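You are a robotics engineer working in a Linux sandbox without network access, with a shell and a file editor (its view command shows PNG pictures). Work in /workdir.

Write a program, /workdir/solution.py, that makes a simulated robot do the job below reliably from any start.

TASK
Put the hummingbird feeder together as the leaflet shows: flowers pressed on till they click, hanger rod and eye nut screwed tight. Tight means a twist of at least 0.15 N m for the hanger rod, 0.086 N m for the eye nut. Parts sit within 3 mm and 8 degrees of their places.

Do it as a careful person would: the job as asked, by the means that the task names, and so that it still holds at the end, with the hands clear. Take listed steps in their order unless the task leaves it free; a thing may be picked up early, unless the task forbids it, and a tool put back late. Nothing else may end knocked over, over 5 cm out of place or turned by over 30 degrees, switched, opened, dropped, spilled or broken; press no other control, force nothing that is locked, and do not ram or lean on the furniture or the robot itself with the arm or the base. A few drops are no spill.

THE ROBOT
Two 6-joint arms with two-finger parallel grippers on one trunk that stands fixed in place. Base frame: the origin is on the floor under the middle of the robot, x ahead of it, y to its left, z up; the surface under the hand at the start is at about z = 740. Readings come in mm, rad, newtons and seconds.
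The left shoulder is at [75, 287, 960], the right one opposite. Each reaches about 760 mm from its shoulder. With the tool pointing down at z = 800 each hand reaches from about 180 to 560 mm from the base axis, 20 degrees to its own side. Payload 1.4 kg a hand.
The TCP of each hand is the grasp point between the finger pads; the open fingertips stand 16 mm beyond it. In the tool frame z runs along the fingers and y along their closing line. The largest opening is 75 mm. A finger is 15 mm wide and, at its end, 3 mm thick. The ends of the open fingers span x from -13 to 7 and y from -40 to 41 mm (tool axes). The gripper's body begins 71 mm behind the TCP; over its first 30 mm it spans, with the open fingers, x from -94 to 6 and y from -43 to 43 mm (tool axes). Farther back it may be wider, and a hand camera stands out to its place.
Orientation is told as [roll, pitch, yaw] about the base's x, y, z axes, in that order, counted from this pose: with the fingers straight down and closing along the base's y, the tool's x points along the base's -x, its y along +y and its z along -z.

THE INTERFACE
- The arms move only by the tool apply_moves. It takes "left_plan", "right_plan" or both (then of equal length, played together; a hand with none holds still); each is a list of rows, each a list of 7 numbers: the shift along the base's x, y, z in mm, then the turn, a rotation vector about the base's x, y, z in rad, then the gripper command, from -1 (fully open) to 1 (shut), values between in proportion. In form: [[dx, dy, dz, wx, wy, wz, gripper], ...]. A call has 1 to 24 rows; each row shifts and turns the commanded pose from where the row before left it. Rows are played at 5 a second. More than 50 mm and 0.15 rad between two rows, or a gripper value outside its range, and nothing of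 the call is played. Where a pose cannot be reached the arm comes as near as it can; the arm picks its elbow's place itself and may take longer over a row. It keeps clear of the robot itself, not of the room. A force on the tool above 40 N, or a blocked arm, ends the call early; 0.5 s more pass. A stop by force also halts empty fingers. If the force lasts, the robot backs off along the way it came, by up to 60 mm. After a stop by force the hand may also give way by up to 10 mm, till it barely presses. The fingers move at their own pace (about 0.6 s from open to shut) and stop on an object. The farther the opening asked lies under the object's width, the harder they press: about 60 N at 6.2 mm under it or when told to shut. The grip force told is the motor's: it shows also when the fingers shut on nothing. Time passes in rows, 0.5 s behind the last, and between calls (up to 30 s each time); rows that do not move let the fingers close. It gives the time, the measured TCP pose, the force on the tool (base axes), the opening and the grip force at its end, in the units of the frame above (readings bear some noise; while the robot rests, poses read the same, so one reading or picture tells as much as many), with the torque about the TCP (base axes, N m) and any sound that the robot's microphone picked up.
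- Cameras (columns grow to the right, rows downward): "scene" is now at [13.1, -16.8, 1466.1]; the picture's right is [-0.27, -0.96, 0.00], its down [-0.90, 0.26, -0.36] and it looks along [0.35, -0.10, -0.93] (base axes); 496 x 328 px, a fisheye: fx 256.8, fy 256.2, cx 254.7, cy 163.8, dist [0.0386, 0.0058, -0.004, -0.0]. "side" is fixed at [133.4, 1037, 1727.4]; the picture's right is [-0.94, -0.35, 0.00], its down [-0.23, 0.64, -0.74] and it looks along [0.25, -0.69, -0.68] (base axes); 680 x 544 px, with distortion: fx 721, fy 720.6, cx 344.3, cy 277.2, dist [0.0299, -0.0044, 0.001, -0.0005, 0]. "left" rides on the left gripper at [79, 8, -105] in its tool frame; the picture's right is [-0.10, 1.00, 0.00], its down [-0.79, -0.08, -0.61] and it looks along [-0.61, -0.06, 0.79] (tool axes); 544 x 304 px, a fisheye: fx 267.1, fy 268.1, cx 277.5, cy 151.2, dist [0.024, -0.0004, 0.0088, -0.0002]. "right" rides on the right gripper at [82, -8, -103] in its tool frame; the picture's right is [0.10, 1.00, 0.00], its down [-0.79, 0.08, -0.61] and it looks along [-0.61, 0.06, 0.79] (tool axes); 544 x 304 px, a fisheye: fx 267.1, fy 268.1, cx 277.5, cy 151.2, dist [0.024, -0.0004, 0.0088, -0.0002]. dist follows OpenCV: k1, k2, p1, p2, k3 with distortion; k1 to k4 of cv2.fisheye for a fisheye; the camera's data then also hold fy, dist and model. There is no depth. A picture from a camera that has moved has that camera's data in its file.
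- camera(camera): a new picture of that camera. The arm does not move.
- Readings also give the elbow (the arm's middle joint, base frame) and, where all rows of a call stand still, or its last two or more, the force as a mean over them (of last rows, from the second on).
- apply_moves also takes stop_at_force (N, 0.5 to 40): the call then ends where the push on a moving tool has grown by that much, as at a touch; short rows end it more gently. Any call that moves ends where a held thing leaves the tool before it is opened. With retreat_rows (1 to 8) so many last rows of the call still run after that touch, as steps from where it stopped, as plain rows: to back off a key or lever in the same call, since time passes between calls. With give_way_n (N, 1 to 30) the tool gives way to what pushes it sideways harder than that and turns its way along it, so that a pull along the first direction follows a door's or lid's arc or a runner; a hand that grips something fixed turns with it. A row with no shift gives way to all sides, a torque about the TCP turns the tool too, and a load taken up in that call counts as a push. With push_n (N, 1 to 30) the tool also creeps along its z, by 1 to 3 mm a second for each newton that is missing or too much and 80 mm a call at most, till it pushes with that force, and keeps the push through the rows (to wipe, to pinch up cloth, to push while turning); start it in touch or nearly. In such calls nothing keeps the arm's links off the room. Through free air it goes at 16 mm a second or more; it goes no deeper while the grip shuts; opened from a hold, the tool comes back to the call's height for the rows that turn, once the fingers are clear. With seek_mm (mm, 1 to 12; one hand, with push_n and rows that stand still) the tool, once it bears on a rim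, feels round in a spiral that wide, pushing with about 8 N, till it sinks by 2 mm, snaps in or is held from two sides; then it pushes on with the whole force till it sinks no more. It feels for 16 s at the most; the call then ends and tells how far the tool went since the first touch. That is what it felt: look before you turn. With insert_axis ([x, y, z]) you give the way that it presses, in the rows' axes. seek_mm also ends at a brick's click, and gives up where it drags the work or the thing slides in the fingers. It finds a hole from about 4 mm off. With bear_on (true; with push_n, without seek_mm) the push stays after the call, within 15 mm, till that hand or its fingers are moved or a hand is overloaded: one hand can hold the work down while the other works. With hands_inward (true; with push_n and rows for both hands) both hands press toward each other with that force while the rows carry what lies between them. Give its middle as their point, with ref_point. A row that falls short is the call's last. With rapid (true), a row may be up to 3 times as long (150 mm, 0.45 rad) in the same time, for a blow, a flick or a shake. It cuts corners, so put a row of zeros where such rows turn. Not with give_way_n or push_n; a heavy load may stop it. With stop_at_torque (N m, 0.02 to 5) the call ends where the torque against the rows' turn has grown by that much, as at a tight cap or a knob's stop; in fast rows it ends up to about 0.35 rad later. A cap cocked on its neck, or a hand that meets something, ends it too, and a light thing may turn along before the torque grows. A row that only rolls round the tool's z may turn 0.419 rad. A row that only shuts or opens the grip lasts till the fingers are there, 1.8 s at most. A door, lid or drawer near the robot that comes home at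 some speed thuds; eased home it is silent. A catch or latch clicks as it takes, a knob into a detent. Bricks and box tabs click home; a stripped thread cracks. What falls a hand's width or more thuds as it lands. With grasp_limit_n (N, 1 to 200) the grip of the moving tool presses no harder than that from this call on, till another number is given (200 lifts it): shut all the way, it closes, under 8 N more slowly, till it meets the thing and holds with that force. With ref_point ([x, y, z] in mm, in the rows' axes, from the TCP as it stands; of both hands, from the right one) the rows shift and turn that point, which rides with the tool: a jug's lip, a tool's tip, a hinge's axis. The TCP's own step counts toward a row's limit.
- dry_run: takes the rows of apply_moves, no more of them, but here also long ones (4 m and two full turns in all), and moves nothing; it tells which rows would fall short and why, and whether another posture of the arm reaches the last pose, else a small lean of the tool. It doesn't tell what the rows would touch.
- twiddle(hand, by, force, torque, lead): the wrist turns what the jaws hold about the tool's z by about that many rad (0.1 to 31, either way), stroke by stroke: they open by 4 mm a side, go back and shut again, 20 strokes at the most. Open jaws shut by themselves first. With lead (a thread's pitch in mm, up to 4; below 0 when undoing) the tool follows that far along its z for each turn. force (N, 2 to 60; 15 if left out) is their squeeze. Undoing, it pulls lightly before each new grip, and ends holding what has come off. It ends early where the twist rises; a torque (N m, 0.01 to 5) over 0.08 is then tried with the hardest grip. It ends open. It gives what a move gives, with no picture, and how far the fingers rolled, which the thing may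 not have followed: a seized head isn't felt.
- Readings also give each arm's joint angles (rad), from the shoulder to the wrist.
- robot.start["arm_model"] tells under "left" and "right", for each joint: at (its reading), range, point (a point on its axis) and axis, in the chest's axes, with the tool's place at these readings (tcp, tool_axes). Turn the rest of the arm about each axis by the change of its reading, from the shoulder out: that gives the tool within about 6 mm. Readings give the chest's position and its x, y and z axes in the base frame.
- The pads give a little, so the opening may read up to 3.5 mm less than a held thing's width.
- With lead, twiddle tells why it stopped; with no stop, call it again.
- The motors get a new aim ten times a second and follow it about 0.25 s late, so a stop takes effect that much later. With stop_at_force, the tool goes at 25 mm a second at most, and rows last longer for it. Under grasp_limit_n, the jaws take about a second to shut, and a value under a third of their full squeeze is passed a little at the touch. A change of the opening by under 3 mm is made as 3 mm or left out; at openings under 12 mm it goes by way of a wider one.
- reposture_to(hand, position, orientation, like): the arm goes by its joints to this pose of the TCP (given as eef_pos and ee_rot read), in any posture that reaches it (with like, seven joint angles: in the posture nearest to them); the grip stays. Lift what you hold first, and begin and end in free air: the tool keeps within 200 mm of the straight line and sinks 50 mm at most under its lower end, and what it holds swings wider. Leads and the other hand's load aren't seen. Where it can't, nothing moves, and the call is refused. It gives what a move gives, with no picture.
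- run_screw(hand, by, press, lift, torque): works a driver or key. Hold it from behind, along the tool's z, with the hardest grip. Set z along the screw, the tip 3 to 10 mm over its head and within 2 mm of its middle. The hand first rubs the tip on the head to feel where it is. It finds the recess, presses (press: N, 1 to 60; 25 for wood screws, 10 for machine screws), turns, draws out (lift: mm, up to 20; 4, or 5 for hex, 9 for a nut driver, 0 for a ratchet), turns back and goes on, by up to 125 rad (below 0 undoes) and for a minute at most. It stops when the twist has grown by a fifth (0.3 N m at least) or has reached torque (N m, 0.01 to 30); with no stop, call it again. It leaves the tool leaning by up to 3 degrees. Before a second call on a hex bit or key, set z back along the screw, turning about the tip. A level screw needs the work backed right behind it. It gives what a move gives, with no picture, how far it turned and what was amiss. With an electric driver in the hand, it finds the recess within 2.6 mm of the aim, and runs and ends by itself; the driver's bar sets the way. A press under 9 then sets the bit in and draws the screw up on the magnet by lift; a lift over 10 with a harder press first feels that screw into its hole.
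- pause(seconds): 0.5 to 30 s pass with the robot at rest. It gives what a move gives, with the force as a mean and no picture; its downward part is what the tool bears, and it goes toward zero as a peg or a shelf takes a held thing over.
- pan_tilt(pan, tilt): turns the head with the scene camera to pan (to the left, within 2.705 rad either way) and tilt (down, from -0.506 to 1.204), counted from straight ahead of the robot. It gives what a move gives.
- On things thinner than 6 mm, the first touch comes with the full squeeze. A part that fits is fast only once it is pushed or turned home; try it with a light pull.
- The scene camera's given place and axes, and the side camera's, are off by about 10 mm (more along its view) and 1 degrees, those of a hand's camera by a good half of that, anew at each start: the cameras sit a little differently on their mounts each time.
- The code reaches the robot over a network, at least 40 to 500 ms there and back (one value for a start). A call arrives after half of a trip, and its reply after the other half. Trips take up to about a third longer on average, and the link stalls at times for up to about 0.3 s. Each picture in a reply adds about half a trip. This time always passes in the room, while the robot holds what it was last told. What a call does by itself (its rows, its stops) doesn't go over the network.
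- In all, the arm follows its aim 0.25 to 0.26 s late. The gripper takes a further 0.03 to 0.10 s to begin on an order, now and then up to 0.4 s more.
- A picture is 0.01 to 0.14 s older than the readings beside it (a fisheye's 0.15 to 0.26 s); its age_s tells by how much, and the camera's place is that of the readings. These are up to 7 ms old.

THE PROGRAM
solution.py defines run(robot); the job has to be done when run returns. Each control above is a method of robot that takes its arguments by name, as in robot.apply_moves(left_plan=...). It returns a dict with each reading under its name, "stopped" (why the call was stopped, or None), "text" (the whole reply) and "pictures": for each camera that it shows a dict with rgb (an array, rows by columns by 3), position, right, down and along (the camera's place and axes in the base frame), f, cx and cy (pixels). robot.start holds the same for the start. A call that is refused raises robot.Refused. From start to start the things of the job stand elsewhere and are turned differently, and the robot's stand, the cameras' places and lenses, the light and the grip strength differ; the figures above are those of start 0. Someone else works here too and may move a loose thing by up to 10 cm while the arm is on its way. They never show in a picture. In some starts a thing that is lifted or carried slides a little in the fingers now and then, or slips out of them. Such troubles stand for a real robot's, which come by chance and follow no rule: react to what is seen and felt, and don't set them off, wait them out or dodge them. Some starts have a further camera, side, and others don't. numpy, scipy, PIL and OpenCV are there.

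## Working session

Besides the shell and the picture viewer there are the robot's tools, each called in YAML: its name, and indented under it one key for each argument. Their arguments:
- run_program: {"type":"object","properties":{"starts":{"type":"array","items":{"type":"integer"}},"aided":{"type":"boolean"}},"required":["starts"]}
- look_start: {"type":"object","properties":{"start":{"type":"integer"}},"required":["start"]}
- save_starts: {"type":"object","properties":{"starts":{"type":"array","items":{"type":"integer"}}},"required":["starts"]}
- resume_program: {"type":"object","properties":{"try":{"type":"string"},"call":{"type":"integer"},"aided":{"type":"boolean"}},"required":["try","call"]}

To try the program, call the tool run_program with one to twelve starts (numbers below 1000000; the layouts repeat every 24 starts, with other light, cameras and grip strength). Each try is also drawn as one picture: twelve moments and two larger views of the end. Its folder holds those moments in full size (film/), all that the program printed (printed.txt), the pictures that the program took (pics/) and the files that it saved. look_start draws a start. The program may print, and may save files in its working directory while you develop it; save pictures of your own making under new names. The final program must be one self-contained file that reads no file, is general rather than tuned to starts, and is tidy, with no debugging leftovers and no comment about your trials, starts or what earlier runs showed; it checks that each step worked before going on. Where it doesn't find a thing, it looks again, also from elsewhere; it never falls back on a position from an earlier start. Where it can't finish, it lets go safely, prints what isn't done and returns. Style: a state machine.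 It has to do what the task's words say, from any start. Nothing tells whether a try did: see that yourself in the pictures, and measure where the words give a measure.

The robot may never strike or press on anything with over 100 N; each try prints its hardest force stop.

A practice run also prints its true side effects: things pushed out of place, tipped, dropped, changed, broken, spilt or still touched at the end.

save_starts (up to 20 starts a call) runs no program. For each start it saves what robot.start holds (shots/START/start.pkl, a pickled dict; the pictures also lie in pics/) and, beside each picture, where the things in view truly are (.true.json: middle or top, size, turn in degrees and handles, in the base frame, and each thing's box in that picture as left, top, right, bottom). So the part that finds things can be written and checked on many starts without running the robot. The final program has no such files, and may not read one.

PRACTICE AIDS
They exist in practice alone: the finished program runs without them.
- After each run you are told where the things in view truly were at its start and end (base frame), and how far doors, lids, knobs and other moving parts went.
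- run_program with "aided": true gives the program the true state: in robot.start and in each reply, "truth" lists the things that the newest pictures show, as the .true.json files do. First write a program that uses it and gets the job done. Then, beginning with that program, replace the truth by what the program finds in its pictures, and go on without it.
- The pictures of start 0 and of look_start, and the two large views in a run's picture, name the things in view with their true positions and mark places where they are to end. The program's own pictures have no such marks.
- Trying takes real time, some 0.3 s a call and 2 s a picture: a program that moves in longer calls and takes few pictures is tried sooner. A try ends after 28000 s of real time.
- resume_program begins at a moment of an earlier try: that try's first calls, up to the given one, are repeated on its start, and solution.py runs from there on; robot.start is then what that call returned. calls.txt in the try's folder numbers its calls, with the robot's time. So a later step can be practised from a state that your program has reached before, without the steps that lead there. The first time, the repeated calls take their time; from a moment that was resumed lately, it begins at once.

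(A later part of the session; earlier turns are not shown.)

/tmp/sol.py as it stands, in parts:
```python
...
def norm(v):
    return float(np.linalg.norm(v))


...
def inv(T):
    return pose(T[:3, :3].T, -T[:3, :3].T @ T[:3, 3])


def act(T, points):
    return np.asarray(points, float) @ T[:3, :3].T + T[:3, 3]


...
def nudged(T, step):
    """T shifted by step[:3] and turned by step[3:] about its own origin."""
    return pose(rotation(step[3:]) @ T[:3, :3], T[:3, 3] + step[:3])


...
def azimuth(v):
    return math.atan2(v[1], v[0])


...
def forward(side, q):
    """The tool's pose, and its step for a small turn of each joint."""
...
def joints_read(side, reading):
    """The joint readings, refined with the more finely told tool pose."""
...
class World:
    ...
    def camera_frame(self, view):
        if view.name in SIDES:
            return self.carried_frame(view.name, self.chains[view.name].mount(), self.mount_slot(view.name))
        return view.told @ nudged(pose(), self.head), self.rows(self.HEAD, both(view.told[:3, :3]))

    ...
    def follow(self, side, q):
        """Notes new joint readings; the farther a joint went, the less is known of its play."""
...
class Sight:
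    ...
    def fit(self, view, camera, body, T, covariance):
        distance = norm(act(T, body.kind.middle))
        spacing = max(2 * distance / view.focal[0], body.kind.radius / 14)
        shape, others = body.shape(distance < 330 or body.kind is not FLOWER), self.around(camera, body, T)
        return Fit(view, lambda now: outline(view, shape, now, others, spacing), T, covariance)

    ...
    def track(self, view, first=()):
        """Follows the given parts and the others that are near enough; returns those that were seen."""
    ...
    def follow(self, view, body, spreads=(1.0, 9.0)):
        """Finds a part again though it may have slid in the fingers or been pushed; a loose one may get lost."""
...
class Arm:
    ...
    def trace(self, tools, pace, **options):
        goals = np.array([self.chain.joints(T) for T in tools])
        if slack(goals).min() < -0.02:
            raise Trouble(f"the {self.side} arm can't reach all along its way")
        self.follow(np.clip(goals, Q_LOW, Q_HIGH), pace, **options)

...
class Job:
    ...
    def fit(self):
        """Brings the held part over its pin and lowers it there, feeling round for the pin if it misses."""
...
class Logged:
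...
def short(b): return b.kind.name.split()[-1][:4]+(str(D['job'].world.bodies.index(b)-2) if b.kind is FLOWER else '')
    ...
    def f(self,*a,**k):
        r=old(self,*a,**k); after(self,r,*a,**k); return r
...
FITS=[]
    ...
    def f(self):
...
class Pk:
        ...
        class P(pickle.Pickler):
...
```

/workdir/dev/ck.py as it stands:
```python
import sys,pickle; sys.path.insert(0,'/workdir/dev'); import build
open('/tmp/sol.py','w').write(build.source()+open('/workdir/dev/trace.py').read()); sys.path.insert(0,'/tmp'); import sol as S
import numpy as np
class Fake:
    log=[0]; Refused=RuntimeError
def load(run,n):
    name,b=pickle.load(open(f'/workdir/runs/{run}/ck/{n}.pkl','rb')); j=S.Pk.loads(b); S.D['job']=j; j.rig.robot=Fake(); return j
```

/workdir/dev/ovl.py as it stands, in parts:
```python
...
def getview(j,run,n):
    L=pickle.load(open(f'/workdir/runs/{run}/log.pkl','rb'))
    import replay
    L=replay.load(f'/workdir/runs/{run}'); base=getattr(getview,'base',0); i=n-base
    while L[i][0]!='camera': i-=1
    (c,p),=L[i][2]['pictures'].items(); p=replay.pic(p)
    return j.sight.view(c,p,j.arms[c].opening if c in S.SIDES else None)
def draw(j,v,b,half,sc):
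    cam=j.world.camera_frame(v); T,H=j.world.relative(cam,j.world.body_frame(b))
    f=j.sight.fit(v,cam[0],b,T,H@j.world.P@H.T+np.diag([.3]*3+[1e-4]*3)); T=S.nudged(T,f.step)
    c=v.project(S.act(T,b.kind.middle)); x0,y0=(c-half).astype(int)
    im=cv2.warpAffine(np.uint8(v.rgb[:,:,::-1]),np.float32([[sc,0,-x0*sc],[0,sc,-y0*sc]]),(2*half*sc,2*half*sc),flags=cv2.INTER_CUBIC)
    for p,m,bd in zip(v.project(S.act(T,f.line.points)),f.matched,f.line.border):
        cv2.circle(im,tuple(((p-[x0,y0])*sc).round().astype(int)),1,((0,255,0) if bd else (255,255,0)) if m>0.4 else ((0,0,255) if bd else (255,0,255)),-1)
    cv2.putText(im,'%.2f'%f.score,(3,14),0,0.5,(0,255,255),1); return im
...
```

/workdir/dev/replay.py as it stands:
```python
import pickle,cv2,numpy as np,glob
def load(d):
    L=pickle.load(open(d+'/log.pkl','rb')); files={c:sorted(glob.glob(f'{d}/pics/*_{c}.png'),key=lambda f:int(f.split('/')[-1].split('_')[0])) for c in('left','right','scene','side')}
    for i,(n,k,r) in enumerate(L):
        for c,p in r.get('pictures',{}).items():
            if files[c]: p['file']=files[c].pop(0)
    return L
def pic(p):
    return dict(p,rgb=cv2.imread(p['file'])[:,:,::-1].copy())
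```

View /tmp/m.png

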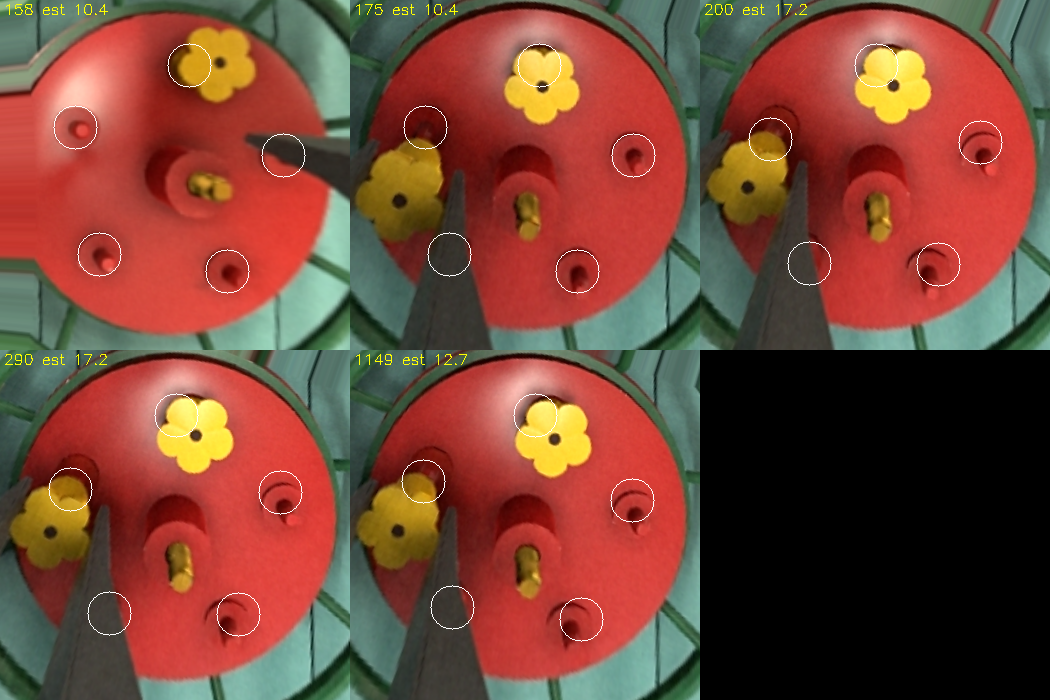

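```bash
cd /workdir; awk '$1>=172 && $1<=200' runs/019_start12/trace.txt | cut -c1-160; cat > /tmp/t.py <<'E'
import sys,time; sys.path.insert(0,'/workdir/dev')
from ovl import *
import replay
L=replay.load('/workdir/runs/019_start12')
j=load('019_start12',172); c=j.world.bodies[2]
for i in range(173,201):
    n,kw,r=L[i]
    if n=='camera':
        v=getview(j,'019_start12',i); S.FITS.clear(); j.sight.track(v,(j.step.body,c))
        print(i,'%.1f sd %.2f'%(np.degrees(S.azimuth(c.T[:,0]))%72,np.degrees(j.world.P[c.slot,c.slot][5,5]**.5)),[(S.short(b),round(f.score,2),round(f.surprise,1),round(S.norm(f.step[3:]),3)) for b,f in S.FITS])
    else:
        j.rig.reading=r
        for s in S.SIDES: j.world.follow(s,S.joints_read(s,r))
E
python /tmp/t.py
```

```text
 172   look left 0.1s flow1:0.84/51/0.5 +4  inhand [ 0.1  0.  23.1] [  25.1   -3.3 -999.7] 
 172 FIT flow1 t=315
 175   look left 0.2s cove:0.92/37/1.3 flow1:0.85/43/0.9 +4  inhand [ 0.1 -0.  23.1] [  23.2    3.5 -999.7] rel 2.70 4.75 h 29.59 tilt 5 4
 178   look left 0.4s cove:0.49/65/3.7 flow1:0.86/42/0.4 +3  inhand [ 0.1 -0.1 23.1] [  26.3    4.6 -999.6] rel 0.47 -0.76 h 21.45 tilt 4 8
 186   settled [ -0.1  -0.4   0.5   1.  -19.   83. ] rel 1.02 -1.35 h 17.95 tilt 19 0
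 187   dip rel 0.39 0.05 h 15.04 tilt 22 -7 [-2.1, 2.7, 4.7]
 188   look left 0.2s cove:0.89/40/1.4 flow1:0.84/42/0.3 +3  inhand [ 0.  -0.1 23.1] [  27.7    5.2 -999.6] rel 0.67 0.50 h 15.41 tilt 24 -7
 189   glide [0.1 0.6 1.2] rel -0.19 -0.60 h 18.40 tilt 4 0 [1.8, -1.3, -2.3]
 190   look left 0.1s cove:0.84/39/1.2 flow1:0.82/45/0.4 +3  inhand [ 0.  -0.1 23.1] [  27.9    6.3 -999.6] rel -0.39 -0.55 h 17.97 tilt 6 -0
 198   settled [ 0.1 -0.5  1.1  1.3 -9.5 36.8] rel 0.32 -1.24 h 17.35 tilt 10 1
 199   dip rel -0.11 -0.23 h 14.80 tilt 13 -6 [-2.3, 3.9, 4.9]
 200   look left 0.1s cove:0.84/41/0.8 flow1:0.82/44/0.3 +3  inhand [-0.  -0.1 23.1] [  25.7    6.6 -999.6] rel -0.47 -0.26 h 15.28 tilt 13 -8
175 11.0 sd 5.13 [('cove', 0.92, 1.3, 0.003), ('ring', 0.88, 1.0, 0.002), ('dish', 0.47, 0.8, 0.0), ('dish', 0.64, 0.6, 0.015), ('flow1', 0.85, 0.9, 0.023)]
178 16.2 sd 0.54 [('cove', 0.49, 3.7, 0.003), ('cove', 0.59, 1.8, 0.09), ('ring', 0.72, 1.5, 0.0), ('dish', 0.36, 0.8, 0.0), ('flow1', 0.86, 0.4, 0.014)]
188 16.9 sd 0.38 [('cove', 0.89, 1.4, 0.015), ('ring', 0.73, 0.9, 0.0), ('dish', 0.36, 1.0, 0.0), ('flow1', 0.84, 0.3, 0.009)]
190 17.0 sd 0.36 [('cove', 0.84, 1.2, 0.002), ('ring', 0.75, 0.4, 0.0), ('dish', 0.37, 0.5, 0.0), ('flow1', 0.82, 0.4, 0.009)]
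200 17.0 sd 0.34 [('cove', 0.84, 0.8, 0.004), ('ring', 0.74, 1.4, 0.0), ('dish', 0.44, 0.7, 0.0), ('flow1', 0.82, 0.3, 0.016)]
```

```bash
cd /workdir; awk '$1>=310 && $1<=345' runs/019_start4/trace.txt | grep "PICK\|look" | cut -c1-120; cat > dev/rp.py <<'E'
# replays vision between a checkpoint and a later call; draws the step's body (or idx) for chosen calls
import sys; sys.path.insert(0,'/workdir/dev')
from ovl import *
import replay,functools
replay.load=functools.lru_cache(replay.load)
def rp(run,ck,last,show=(),idx=None,half=70,sc=2,first=None):
    L=replay.load('/workdir/runs/'+run); j=load(run,ck); b=j.body if idx is None else j.world.bodies[idx]; ims=[]
    for i in range(ck+1,last+1):
        n,kw,r=L[i]
        if n=='camera':
            v=getview(j,run,i); S.FITS.clear(); j.sight.track(v,first(j) if first else (b,))
            print(i,b.T[:3,3],b.T[:3,2]*1e3,[(S.short(x),round(f.score,2),round(f.surprise,1),f.step[:3].round(1).tolist()) for x,f in S.FITS if x is b])
            if i in show: ims.append(draw(j,v,b,half,sc))
        else:
            j.rig.reading=r
            for s in S.SIDES: j.world.follow(s,S.joints_read(s,r))
    return ims
E
ls runs/019_start4/ck | sort -n | awk '$1>295 && $1<345' | tr '\n' ' '; cat > /tmp/t.py <<'E'
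import sys,os; sys.path.insert(0,'/workdir/dev')
from rp import *
ck=max(n for n in (int(f[:-4]) for f in os.listdir('/workdir/runs/019_start4/ck')) if n<316)
ims=rp('019_start4',ck,326,(317,321,324,326),8,half=80,sc=2)
j=load('019_start19',304); ims.append(draw(j,getview(j,'019_start19',304),j.body,160,1))
cv2.imwrite('/tmp/m.png',np.hstack(ims))
E
rm -f /tmp/m.png; python /tmp/t.py
```

```text
 313   look right 0.3s cove:0.89/44/1.6 flow5:0.78/80/0.8 +5   rel 0.20 -0.75 h 7.79 tilt -2 6
 313 PICK rod t=508 left rest None hold [ 0.   0.  50.7] lean 0.00 cant 0.00 cost 0.5
 317   look left 0.1s rod:0.10/115/3.2 +1   
 319   look left 0.1s rod:0.87/114/2.1 +1   
 321   look left 0.0s rod:0.86/126/3.1 +1   
 324   look left 0.1s rod:0.05/202/1.8 +2   
 326   look left 0.1s rod:0.83/183/2.7 +3   
 339   look left 0.0s  +2   
 339 PICK rod t=552 left rest None hold [ 0.   0.  50.7] lean 0.00 cant 0.00 cost 0.6
 342   look left 0.1s rod:0.06/116/1.2 +1   
 345   look left 0.0s rod:0.83/140/2.3 +1   
31.pkl 297.pkl 307.pkl 310.pkl 313.pkl 335.pkl 339.pkl 317 [574.6 245.  745. ] [  -2.6    2.2 1000. ] [('rod', 0.1, 3.2, [-4.6, 1.7, 0.8]), ('rod', 0.86, 2.1, [-10.4, 10.6, 7.8])]
319 [575.4 245.8 745. ] [  -2.7    2.2 1000. ] [('rod', 0.87, 2.1, [-2.0, 1.3, 0.0])]
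321 [573.7 243.4 745. ] [  -3.     1.8 1000. ] [('rod', 0.86, 3.1, [1.6, -1.7, -2.0])]
324 [565.7 237.6 745. ] [  -2.4    2.  1000. ] [('rod', 0.05, 1.8, [-1.0, 1.8, 0.4]), ('rod', 0.83, 1.6, [6.7, -3.0, -2.5])]
326 [564.5 236.4 745. ] [  -2.8    1.4 1000. ] [('rod', 0.83, 2.7, [2.1, -2.3, -0.6])]
```

View /tmp/m.png

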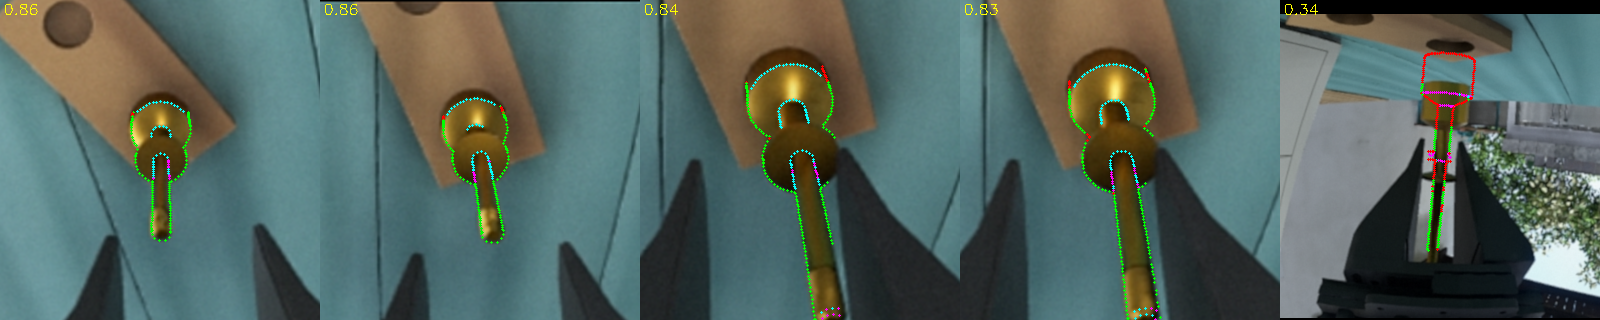

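```bash
cd /workdir; cat > /tmp/t.py <<'E'
import sys,os; sys.path.insert(0,'/workdir/dev')
from rp import *
np.set_printoptions(precision=1,suppress=True,linewidth=200)
for n in (31,313,339,500):
    n=max(k for k in (int(f[:-4]) for f in os.listdir('/workdir/runs/019_start4/ck')) if k<=n)
    j=load('019_start4',n); c=j.world.chains['left']; sd=np.sqrt(np.diag(j.world.P))[c.slot]
    print(n,'zero',c.x[:6]*1e3,'sd',sd[:6]*1e3,'base',c.x[18:24]*[1,1,1,1e3,1e3,1e3],'mount',c.x[24:30]*[1,1,1,1e3,1e3,1e3],'sd',sd[24:30]*[1,1,1,1e3,1e3,1e3])
    print('   rod',j.world.bodies[8].T[:3,3],'guard',j.world.bodies[9].T[:3,3],'nut',j.world.bodies[11].T[:3,3])
L=replay.load('/workdir/runs/019_start4')
for i in (316,318,320,322,323,325): print(i,np.array(L[i][2]['left_joint angles'])*1e3,L[i][2]['left_eef_pos'],L[i][2]['left_force'])
E
python /tmp/t.py; head -32 runs/019_start4/trace.txt | grep "left\|PICK" | cut -c1-100
```

```text
31 zero [-39.5  13.9  15.   49.5 -75.7  55.9] sd [11.8  4.3 13.8 14.9  2.5  3.2] base [  8.7   8.8   1.5   4.5 -11.    3.2] mount [-2.1 -9.3  7.1  7.1  0.7 -0.8] sd [0.1 0.2 0.2 1.2 1.6 1.6]
   rod [561.7 235.2 745. ] guard [335.2 445.4 740.1] nut [615.7 415.4 752.7]
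313 zero [-39.   14.   -1.3  66.1 -78.5  55.1] sd [10.5  3.4  3.7  4.2  1.7  2.5] base [  8.6   9.5  -2.4   7.2 -12.2   3.2] mount [-2.1 -9.3  7.1  7.2  1.2 -0.5] sd [0.1 0.2 0.2 1.1 1.5 1.6]
   rod [561.7 235.  745. ] guard [335.4 446.1 740.2] nut [617.  415.6 752.3]
339 zero [-38.7  19.3  -6.   69.8 -77.4  54.5] sd [10.5  3.   3.5  3.7  1.5  2.3] base [  8.2   9.5  -2.6   4.7 -13.4   3.2] mount [-2.1 -9.3  7.1  6.9  0.4 -0.9] sd [0.1 0.2 0.2 1.  1.1 1.5]
   rod [565.4 235.9 745. ] guard [336.4 446.4 740.2] nut [618.2 415.5 752.2]
500 zero [-39.4  18.1  -7.2  73.  -77.3  54.4] sd [10.5  2.6  3.2  3.3  1.1  1.9] base [  8.6   9.5  -3.4   3.9 -13.5   3.2] mount [-2.1 -9.4  7.4  6.1 -1.1 -1.5] sd [0.1 0.2 0.2 0.6 0.8 1.3]
   rod [289.7   7.6 799.7] guard [336.2 446.5 740.2] nut [618.1 415.7 752.2]
316 [ 101. 1079.    0.  543. 1431. 1644. 1401.] [569.1, 217.2, 889.9] [-7.6, 1.1, -1.9]
318 [  80. 1155.    0.  405. 1433. 1642. 1557.] [597.1, 224.9, 888.9] [1.1, -0.3, -0.1]
320 [  73. 1079.    0.  586. 1419. 1637. 1728.] [579.2, 229.1, 879.4] [4.6, -0.6, -0.9]
322 [  80. 1038.    0.  628. 1400. 1641. 1737.] [577.9, 226.0, 888.3] [-0.9, 0.3, -1.5]
323 [  91. 1047.    0.  902. 1117. 1641. 1740.] [579.1, 221.4, 815.4] [-2.0, 1.0, 1.3]
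325 [  96. 1002.    0.  986. 1052. 1642. 1744.] [577.1, 219.1, 816.3] [5.0, 0.7, 4.5]
  25   look left 0.2s  +6   
  27   look left 0.1s  +5   
  29   look left 0.1s  +3   
  31   look left 0.1s  +6   
  31 PICK dish t=53 right rest 0 hold [ 0.  0. 62.] lean 0.10 cant 0.00 cost 0.0
```

```bash
cd /workdir; cat > /tmp/t.py <<'E'
import sys,os; sys.path.insert(0,'/workdir/dev')
from rp import *
np.set_printoptions(precision=1,suppress=True,linewidth=200)
L=replay.load('/workdir/runs/019_start4')
j=load('019_start4',339); rod=j.world.bodies[8]; print(rod.T[:3,3])
for i in (317,319,321,324,326,342,345,348,350):
    if L[i][0]!='camera': print(i,L[i][0]); continue
    p=L[i][2]['pictures']['left']; r=L[i-1][2]; q=S.joints_read('left',r); T=S.forward('left',q)[0]
    j=load('019_start4',339); rod=j.world.bodies[8]; j.rig.reading=r; j.world.chains['left'].q=q
    v=getview(j,'019_start4',i); cam=j.world.camera_frame(v)[0]; M=S.inv(cam)@rod.T
    f=j.sight.fit(v,cam,rod,M,np.diag([150.]*3+[1e-3]*3)); M2=S.nudged(M,f.step)
    print(i,'cam in tool',S.act(S.inv(T),np.array(p['position'])),'age',p.get('age_s'),'q',q*1e3,'score %.2f'%f.score,'rod at',(cam@M2)[:3,3],(cam@M2)[:2,2]*1e3)
E
python /tmp/t.py
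```

```text
[565.4 235.9 745. ]
317 cam in tool [  78.5    7.1 -105.4] age 0.151 q [ 101.  1078.2  542.4 1430.6 1644.4 1401.2] score 0.85 rod at [570.4 241.5 747.4] [ -3.9 -19.3]
319 cam in tool [  78.6    7.3 -105.3] age 0.176 q [  79.7 1155.   404.9 1432.8 1641.8 1557.6] score 0.87 rod at [573.1 244.7 749.8] [  6.8 -18.7]
321 cam in tool [  78.8    7.7 -105.4] age 0.18 q [  73.7 1078.9  586.1 1419.5 1636.6 1728. ] score 0.85 rod at [572.3 242.3 748.8] [ -0.5 -12. ]
324 cam in tool [  78.5    7.5 -105.3] age 0.16 q [  90.1 1047.4  902.2 1117.3 1640.9 1740.6] score 0.85 rod at [564.5 235.9 744.4] [  6.2 -16.5]
326 cam in tool [  78.9    7.6 -105.1] age 0.182 q [  95.1 1002.6  986.7 1052.7 1641.8 1744.4] score 0.84 rod at [562.6 233.8 743.5] [ 2.2 -4.1]
342 cam in tool [  78.4    7.5 -105.3] age 0.159 q [  268.4  1177.7   428.9  1433.2  1645.8 -1577.6] score 0.75 rod at [572.3 245.3 747.6] [7.8 4.8]
345 cam in tool [  78.8    7.4 -105.5] age 0.181 q [  252.6  1117.4   550.3  1431.2  1644.  -1766. ] score 0.82 rod at [571.3 245.  746. ] [ 6.4 10.3]
348 apply_moves
350 cam in tool [  78.8    7.5 -105.3] age 0.183 q [  274.   1081.7   915.   1094.4  1642.1 -1754.2] score 0.82 rod at [563.  236.5 742.9] [5.6 6.2]
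```

```bash
cd /workdir; grep -n "Q_LOW\b.*=\|Q_HIGH\b.*=" src/p1_geometry.py | head; grep -A12 "^def slack" src/p1_geometry.py | head -8; for s in 7 9 10 13 19; do grep -A9 "PICK rod" runs/019_start$s/trace.txt | grep "PICK rod\|look" | awk '/PICK/{printf "\n%s %s %s lean %s:", $1,$5,$7,$(NF-4)} /look/{printf " %s",$5}'; done; echo; python - <<'E'
import glob,re
for f in sorted(glob.glob('runs/019_*/trace.txt')):
    L=open(f).read().split('\n'); out=[]
    for l in L:
        if 'look' in l:
            for m in re.finditer(r'(\w+):(\d\.\d\d)/(\d+)/(\d+\.\d)(X?)',l):
                if float(m[2])<0.5 or float(m[4])>4: out.append(f"{l.split()[0]}:{m[1]}:{m[2]}/{m[4]}{m[5]}")
    print(f[5:16],' '.join(out[:22]))
E
```

```text
133:Q_LOW = np.array([-2.583, -1.535, 0.26, -1.535, 0.035, -2.059])
134:Q_HIGH = np.array([3.019, 2.059, 3.054, 1.535, 3.106, 2.059])
180:    return np.nan_to_num(np.minimum(q - Q_LOW, Q_HIGH - q), nan=-1.0).min(-1)
def slack(q):
    """How far the joints are from their limits; negative where they are out of reach."""
    return np.nan_to_num(np.minimum(q - Q_LOW, Q_HIGH - q), nan=-1.0).min(-1)


def stance(side, swing, radius, height, tilt=0.0, sway=0.0, roll=0.0):
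    """Joint angles for a tool pose given round the arm's base; swing counts toward the other arm."""
    s = SIDES[side]

313 left 0 lean 0.75: rod:0.83/189/3.5 rod:0.61/244/3.5 rod:0.67/224/4.7 rod:0.72/257/1.1
336 left None lean 0.00: rod:0.79/135/1.8 rod:0.80/226/1.8 rod:0.80/251/0.4 rod:0.85/169/0.4
345 left 0 lean 0.70: rod:0.84/182/2.1 rod:0.75/256/1.8 rod:0.67/256/0.6 rod:0.72/273/1.8
372 left None lean 0.00: rod:0.54/139/0.8 rod:0.82/234/3.3 rod:0.81/261/0.9 rod:0.78/196/0.8
274 left 0 lean 0.95: rod:0.87/211/5.0 rod:0.79/265/3.6 rod:0.75/244/3.1 rod:0.66/253/2.0
305 left None lean 0.00: rod:0.82/136/1.6 rod:0.79/231/2.1 rod:0.79/255/0.8 rod:0.82/180/0.9
315 left 0 lean 0.30: rod:0.86/156/2.3 rod:0.84/254/2.1 rod:0.87/242/1.2 rod:0.84/246/0.6
338 left None lean 0.00: rod:0.78/143/1.0 rod:0.79/257/0.8 rod:0.78/272/0.9 rod:0.80/199/0.6
284 right 0 lean 1.05: rod:0.88/212/3.3 rod:0.79/250/4.8 rod:0.72/240/2.7 rod:0.37/272/2.0X
315 right None lean 0.00: rod:0.75/132/1.0 rod:0.77/223/0.8 rod:0.74/240/1.0 rod:0.74/163/0.4
019_start10 54:ring:0.02/1.5 280:rod:0.87/5.0 322:dish:0.41/3.3X 325:dish:0.28/0.3X 339:dish:0.23/0.4X 350:dish:0.29/0.3X 364:dish:0.43/2.8X 432:dish:0.36/0.4X 442:dish:0.42/0.4X 536:nut:0.08/2.8 560:nut:0.23/2.4
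019_start11 34:dish:0.01/0.9 62:ring:0.90/5.3 173:flow4:0.16/3.9
019_start12 125:dish:0.41/0.9X 178:cove:0.49/3.7
019_start13 147:flow2:0.45/1.0X 267:flow4:0.41/1.1X
019_start19 108:dish:0.35/1.9X 291:rod:0.79/4.8 304:rod:0.37/2.0X 309:rod:0.35/2.0X 331:dish:0.06/0.7X 334:dish:0.41/0.5X 354:dish:0.00/0.0X 365:dish:0.29/0.4X 377:dish:0.06/0.3X 390:dish:0.18/0.5X 402:dish:0.40/0.8X 412:dish:0.31/1.2X 423:dish:0.23/0.9X 433:dish:0.24/0.4X 444:dish:0.34/1.4X 455:dish:0.33/0.8X 553:rod:0.42/0.3X
019_start4/ 317:rod:0.10/3.2 324:rod:0.05/1.8 342:rod:0.06/1.2 350:rod:0.80/6.0 364:dish:0.24/0.3X 569:nut:0.18/1.7 588:nut:0.15/1.3
019_start7/ 135:flow2:0.48/2.3X 322:rod:0.67/4.7 609:rod:0.34/1.2X
019_start9/ 243:flow3:0.82/4.4 245:flow3:0.06/1.6 298:flow5:0.25/5.3 301:flow5:0.78/4.8 392:dish:0.20/0.4X 405:dish:0.23/0.4X 417:dish:0.23/0.2X 429:dish:0.25/0.2X 439:dish:0.23/0.3X 450:dish:0.19/0.3X 460:dish:0.20/0.0X 471:dish:0.27/0.4X 482:dish:0.19/0.1X 495:dish:0.28/0.2X 506:dish:0.25/0.3X
```

```bash
cd /workdir; cat > /tmp/t.py <<'E'
import sys,os,glob; sys.path.insert(0,'/workdir/dev')
from rp import *
np.set_printoptions(precision=2,suppress=True,linewidth=200)
for d in sorted(glob.glob('/workdir/runs/019_*')):
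    L=pickle.load(open(d+'/log.pkl','rb')); run=d.split('/')[-1]
    j=load(run,max(int(f[:-4]) for f in os.listdir(d+'/ck')))
    print(run,[(s,round(max(S.joints_read(s,r)[3] for n,k,r in L if n=='apply_moves'),3),round(j.world.chains[s].x[3],3)) for s in S.SIDES])
print(L[0][2]['arm_model']['left']['joints'][4] if 'joints' in L[0][2]['arm_model']['left'] else str(L[0][2]['arm_model']['left'])[:600])
j=load('019_start11',max(int(f[:-4]) for f in os.listdir('/workdir/runs/019_start11/ck')))
for b in j.world.bodies[3:8]: print(b is j.body,b.T[:3,3],b.rest,b.lost,b.sure,b.fitted)
E
python /tmp/t.py; awk '$1>=165' runs/019_start11/trace.txt | head -22 | grep -v "settled\|glide\|fingers" | cut -c1-140
```

```text
019_start10 [('left', np.float64(1.404), np.float64(0.044)), ('right', np.float64(1.423), np.float64(-0.014))]
019_start11 [('left', np.float64(1.4), np.float64(-0.085)), ('right', np.float64(1.522), np.float64(-0.042))]
019_start12 [('left', np.float64(1.406), np.float64(0.047)), ('right', np.float64(1.404), np.float64(0.044))]
019_start13 [('left', np.float64(1.424), np.float64(0.004)), ('right', np.float64(1.504), np.float64(-0.011))]
019_start19 [('left', np.float64(1.408), np.float64(-0.021)), ('right', np.float64(1.403), np.float64(0.051))]
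019_start4 [('left', np.float64(1.482), np.float64(0.069)), ('right', np.float64(1.457), np.float64(-0.03))]
019_start7 [('left', np.float64(1.463), np.float64(-0.065)), ('right', np.float64(1.404), np.float64(0.005))]
019_start9 [('left', np.float64(1.445), np.float64(0.013)), ('right', np.float64(1.438), np.float64(0.042))]
{'at': [0.4311, 0.0932, 0.0, 1.58563, 1.46328, 1.56015, 0.42272], 'range': [[-2.58309, 3.01942], [-1.53589, 2.05949], [0.0, 0.0], [0.03491, 3.05433], [-1.53589, 1.53589], [0.03491, 3.10669], [-2.05949, 2.05949]], 'point': [[60.0, 300.0, -40.9], [78.2, 291.6, 0.0], [78.2, 291.6, 0.0], [100.5, 281.4, 262.9], [327.6, 176.9, 296.1], [363.5, 160.4, 222.1], [327.4, 176.6, 186.8]], 'axis': [[0.0, 0.0, -1.0], [0.4179, 0.9085, 0.0], [0.0, 0.0, 0.0], [0.4179, 0.9085, 0.0], [0.4179, 0.9085, 0.0], [0.9085, -0.4179, -0.0005], [0.005, 0.0095, 0.9999]], 'slides': [False, False, False, False, False, False, Fa
False [ 707.94 -257.01  740.01] 0 False True False
False [ 558.41 -389.86  740.01] 0 False True False
False [ 503.7  -427.51  740.07] 0 False True False
True [ 183.51 -318.43  740.  ] 0 False False False
False [301.33  43.69 783.9 ] 0 False True True
 165 PRESS flow5 t=282
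 166    !! ['heard: snap'] None
 166   push 10 rel 0.02 -1.22 h 6.97 tilt -5 -1 [2.9, 3.0, 9.8]
 167 LEAVE flow5 t=285
 170   look right 0.2s cove:0.87/44/1.4 flow5:0.76/73/1.0 +5   rel -0.48 -0.05 h 7.67 tilt 1 4
 170 PICK flow4 t=289 right rest None hold [ 0.   0.  17.5] lean 0.00 cant 0.00 cost 2.4
 173   look right 0.5s flow4:0.16/73/3.9 +4   
 173 TROUBLE Trouble('no hand can get at the flower')
 173 RECOVER flow4 t=297
 176   look right 0.1s  +3   
 176 TROUBLE Trouble('no hand can get at the flower')
 176 RECOVER flow4 t=306
 179   look right 0.1s  +2   
 179 TROUBLE Trouble('no hand can get at the flower')
 179 RECOVER flow4 t=312
 182   look right 0.1s  +1   
 182 TROUBLE Trouble('no hand can get at the flower')
 182 RECOVER flow4 t=319
 185   look right 0.1s  +3   
 185 TROUBLE Trouble('no hand can get at the flower')
```

```bash
cd /workdir && wc -l src/*.py dev/*.py
```

```text
   199 src/p1_geometry.py
   349 src/p2_vision.py
   126 src/p3_parts.py
   181 src/p4_world.py
   238 src/p5_sight.py
   153 src/p6_room.py
   204 src/p7_arm.py
   236 src/p8_plan.py
   513 src/p9_job.py
    24 dev/armerr.py
    34 dev/armerr2.py
    18 dev/base0.py
     6 dev/build.py
    81 dev/bundle.py
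    49 dev/camfit.py
     7 dev/ck.py
    17 dev/devlog.py
     3 dev/ed.py
    63 dev/fingerfit.py
    40 dev/head.py
    47 dev/kin.py
    20 dev/kp.py
     7 dev/lay.py
    11 dev/logger.py
    17 dev/mont.py
    25 dev/ovl.py
    17 dev/press.py
     9 dev/replay.py
    17 dev/rp.py
    27 dev/shapes_par.py
    20 dev/slip.py
    14 dev/t_brass.py
    11 dev/t_leaf.py
    11 dev/t_nut.py
    33 dev/t_nutfit.py
    11 dev/t_red.py
    12 dev/t_rod.py
    14 dev/t_room.py
    16 dev/t_sc.py
    41 dev/t_survey.py
   110 dev/trace.py
    23 dev/vis0.py
   116 dev/vis1.py
    25 dev/x_common.py
    12 dev/x_probe.py
    27 dev/x_screw1.py
    27 dev/x_settle.py
  3261 total
```

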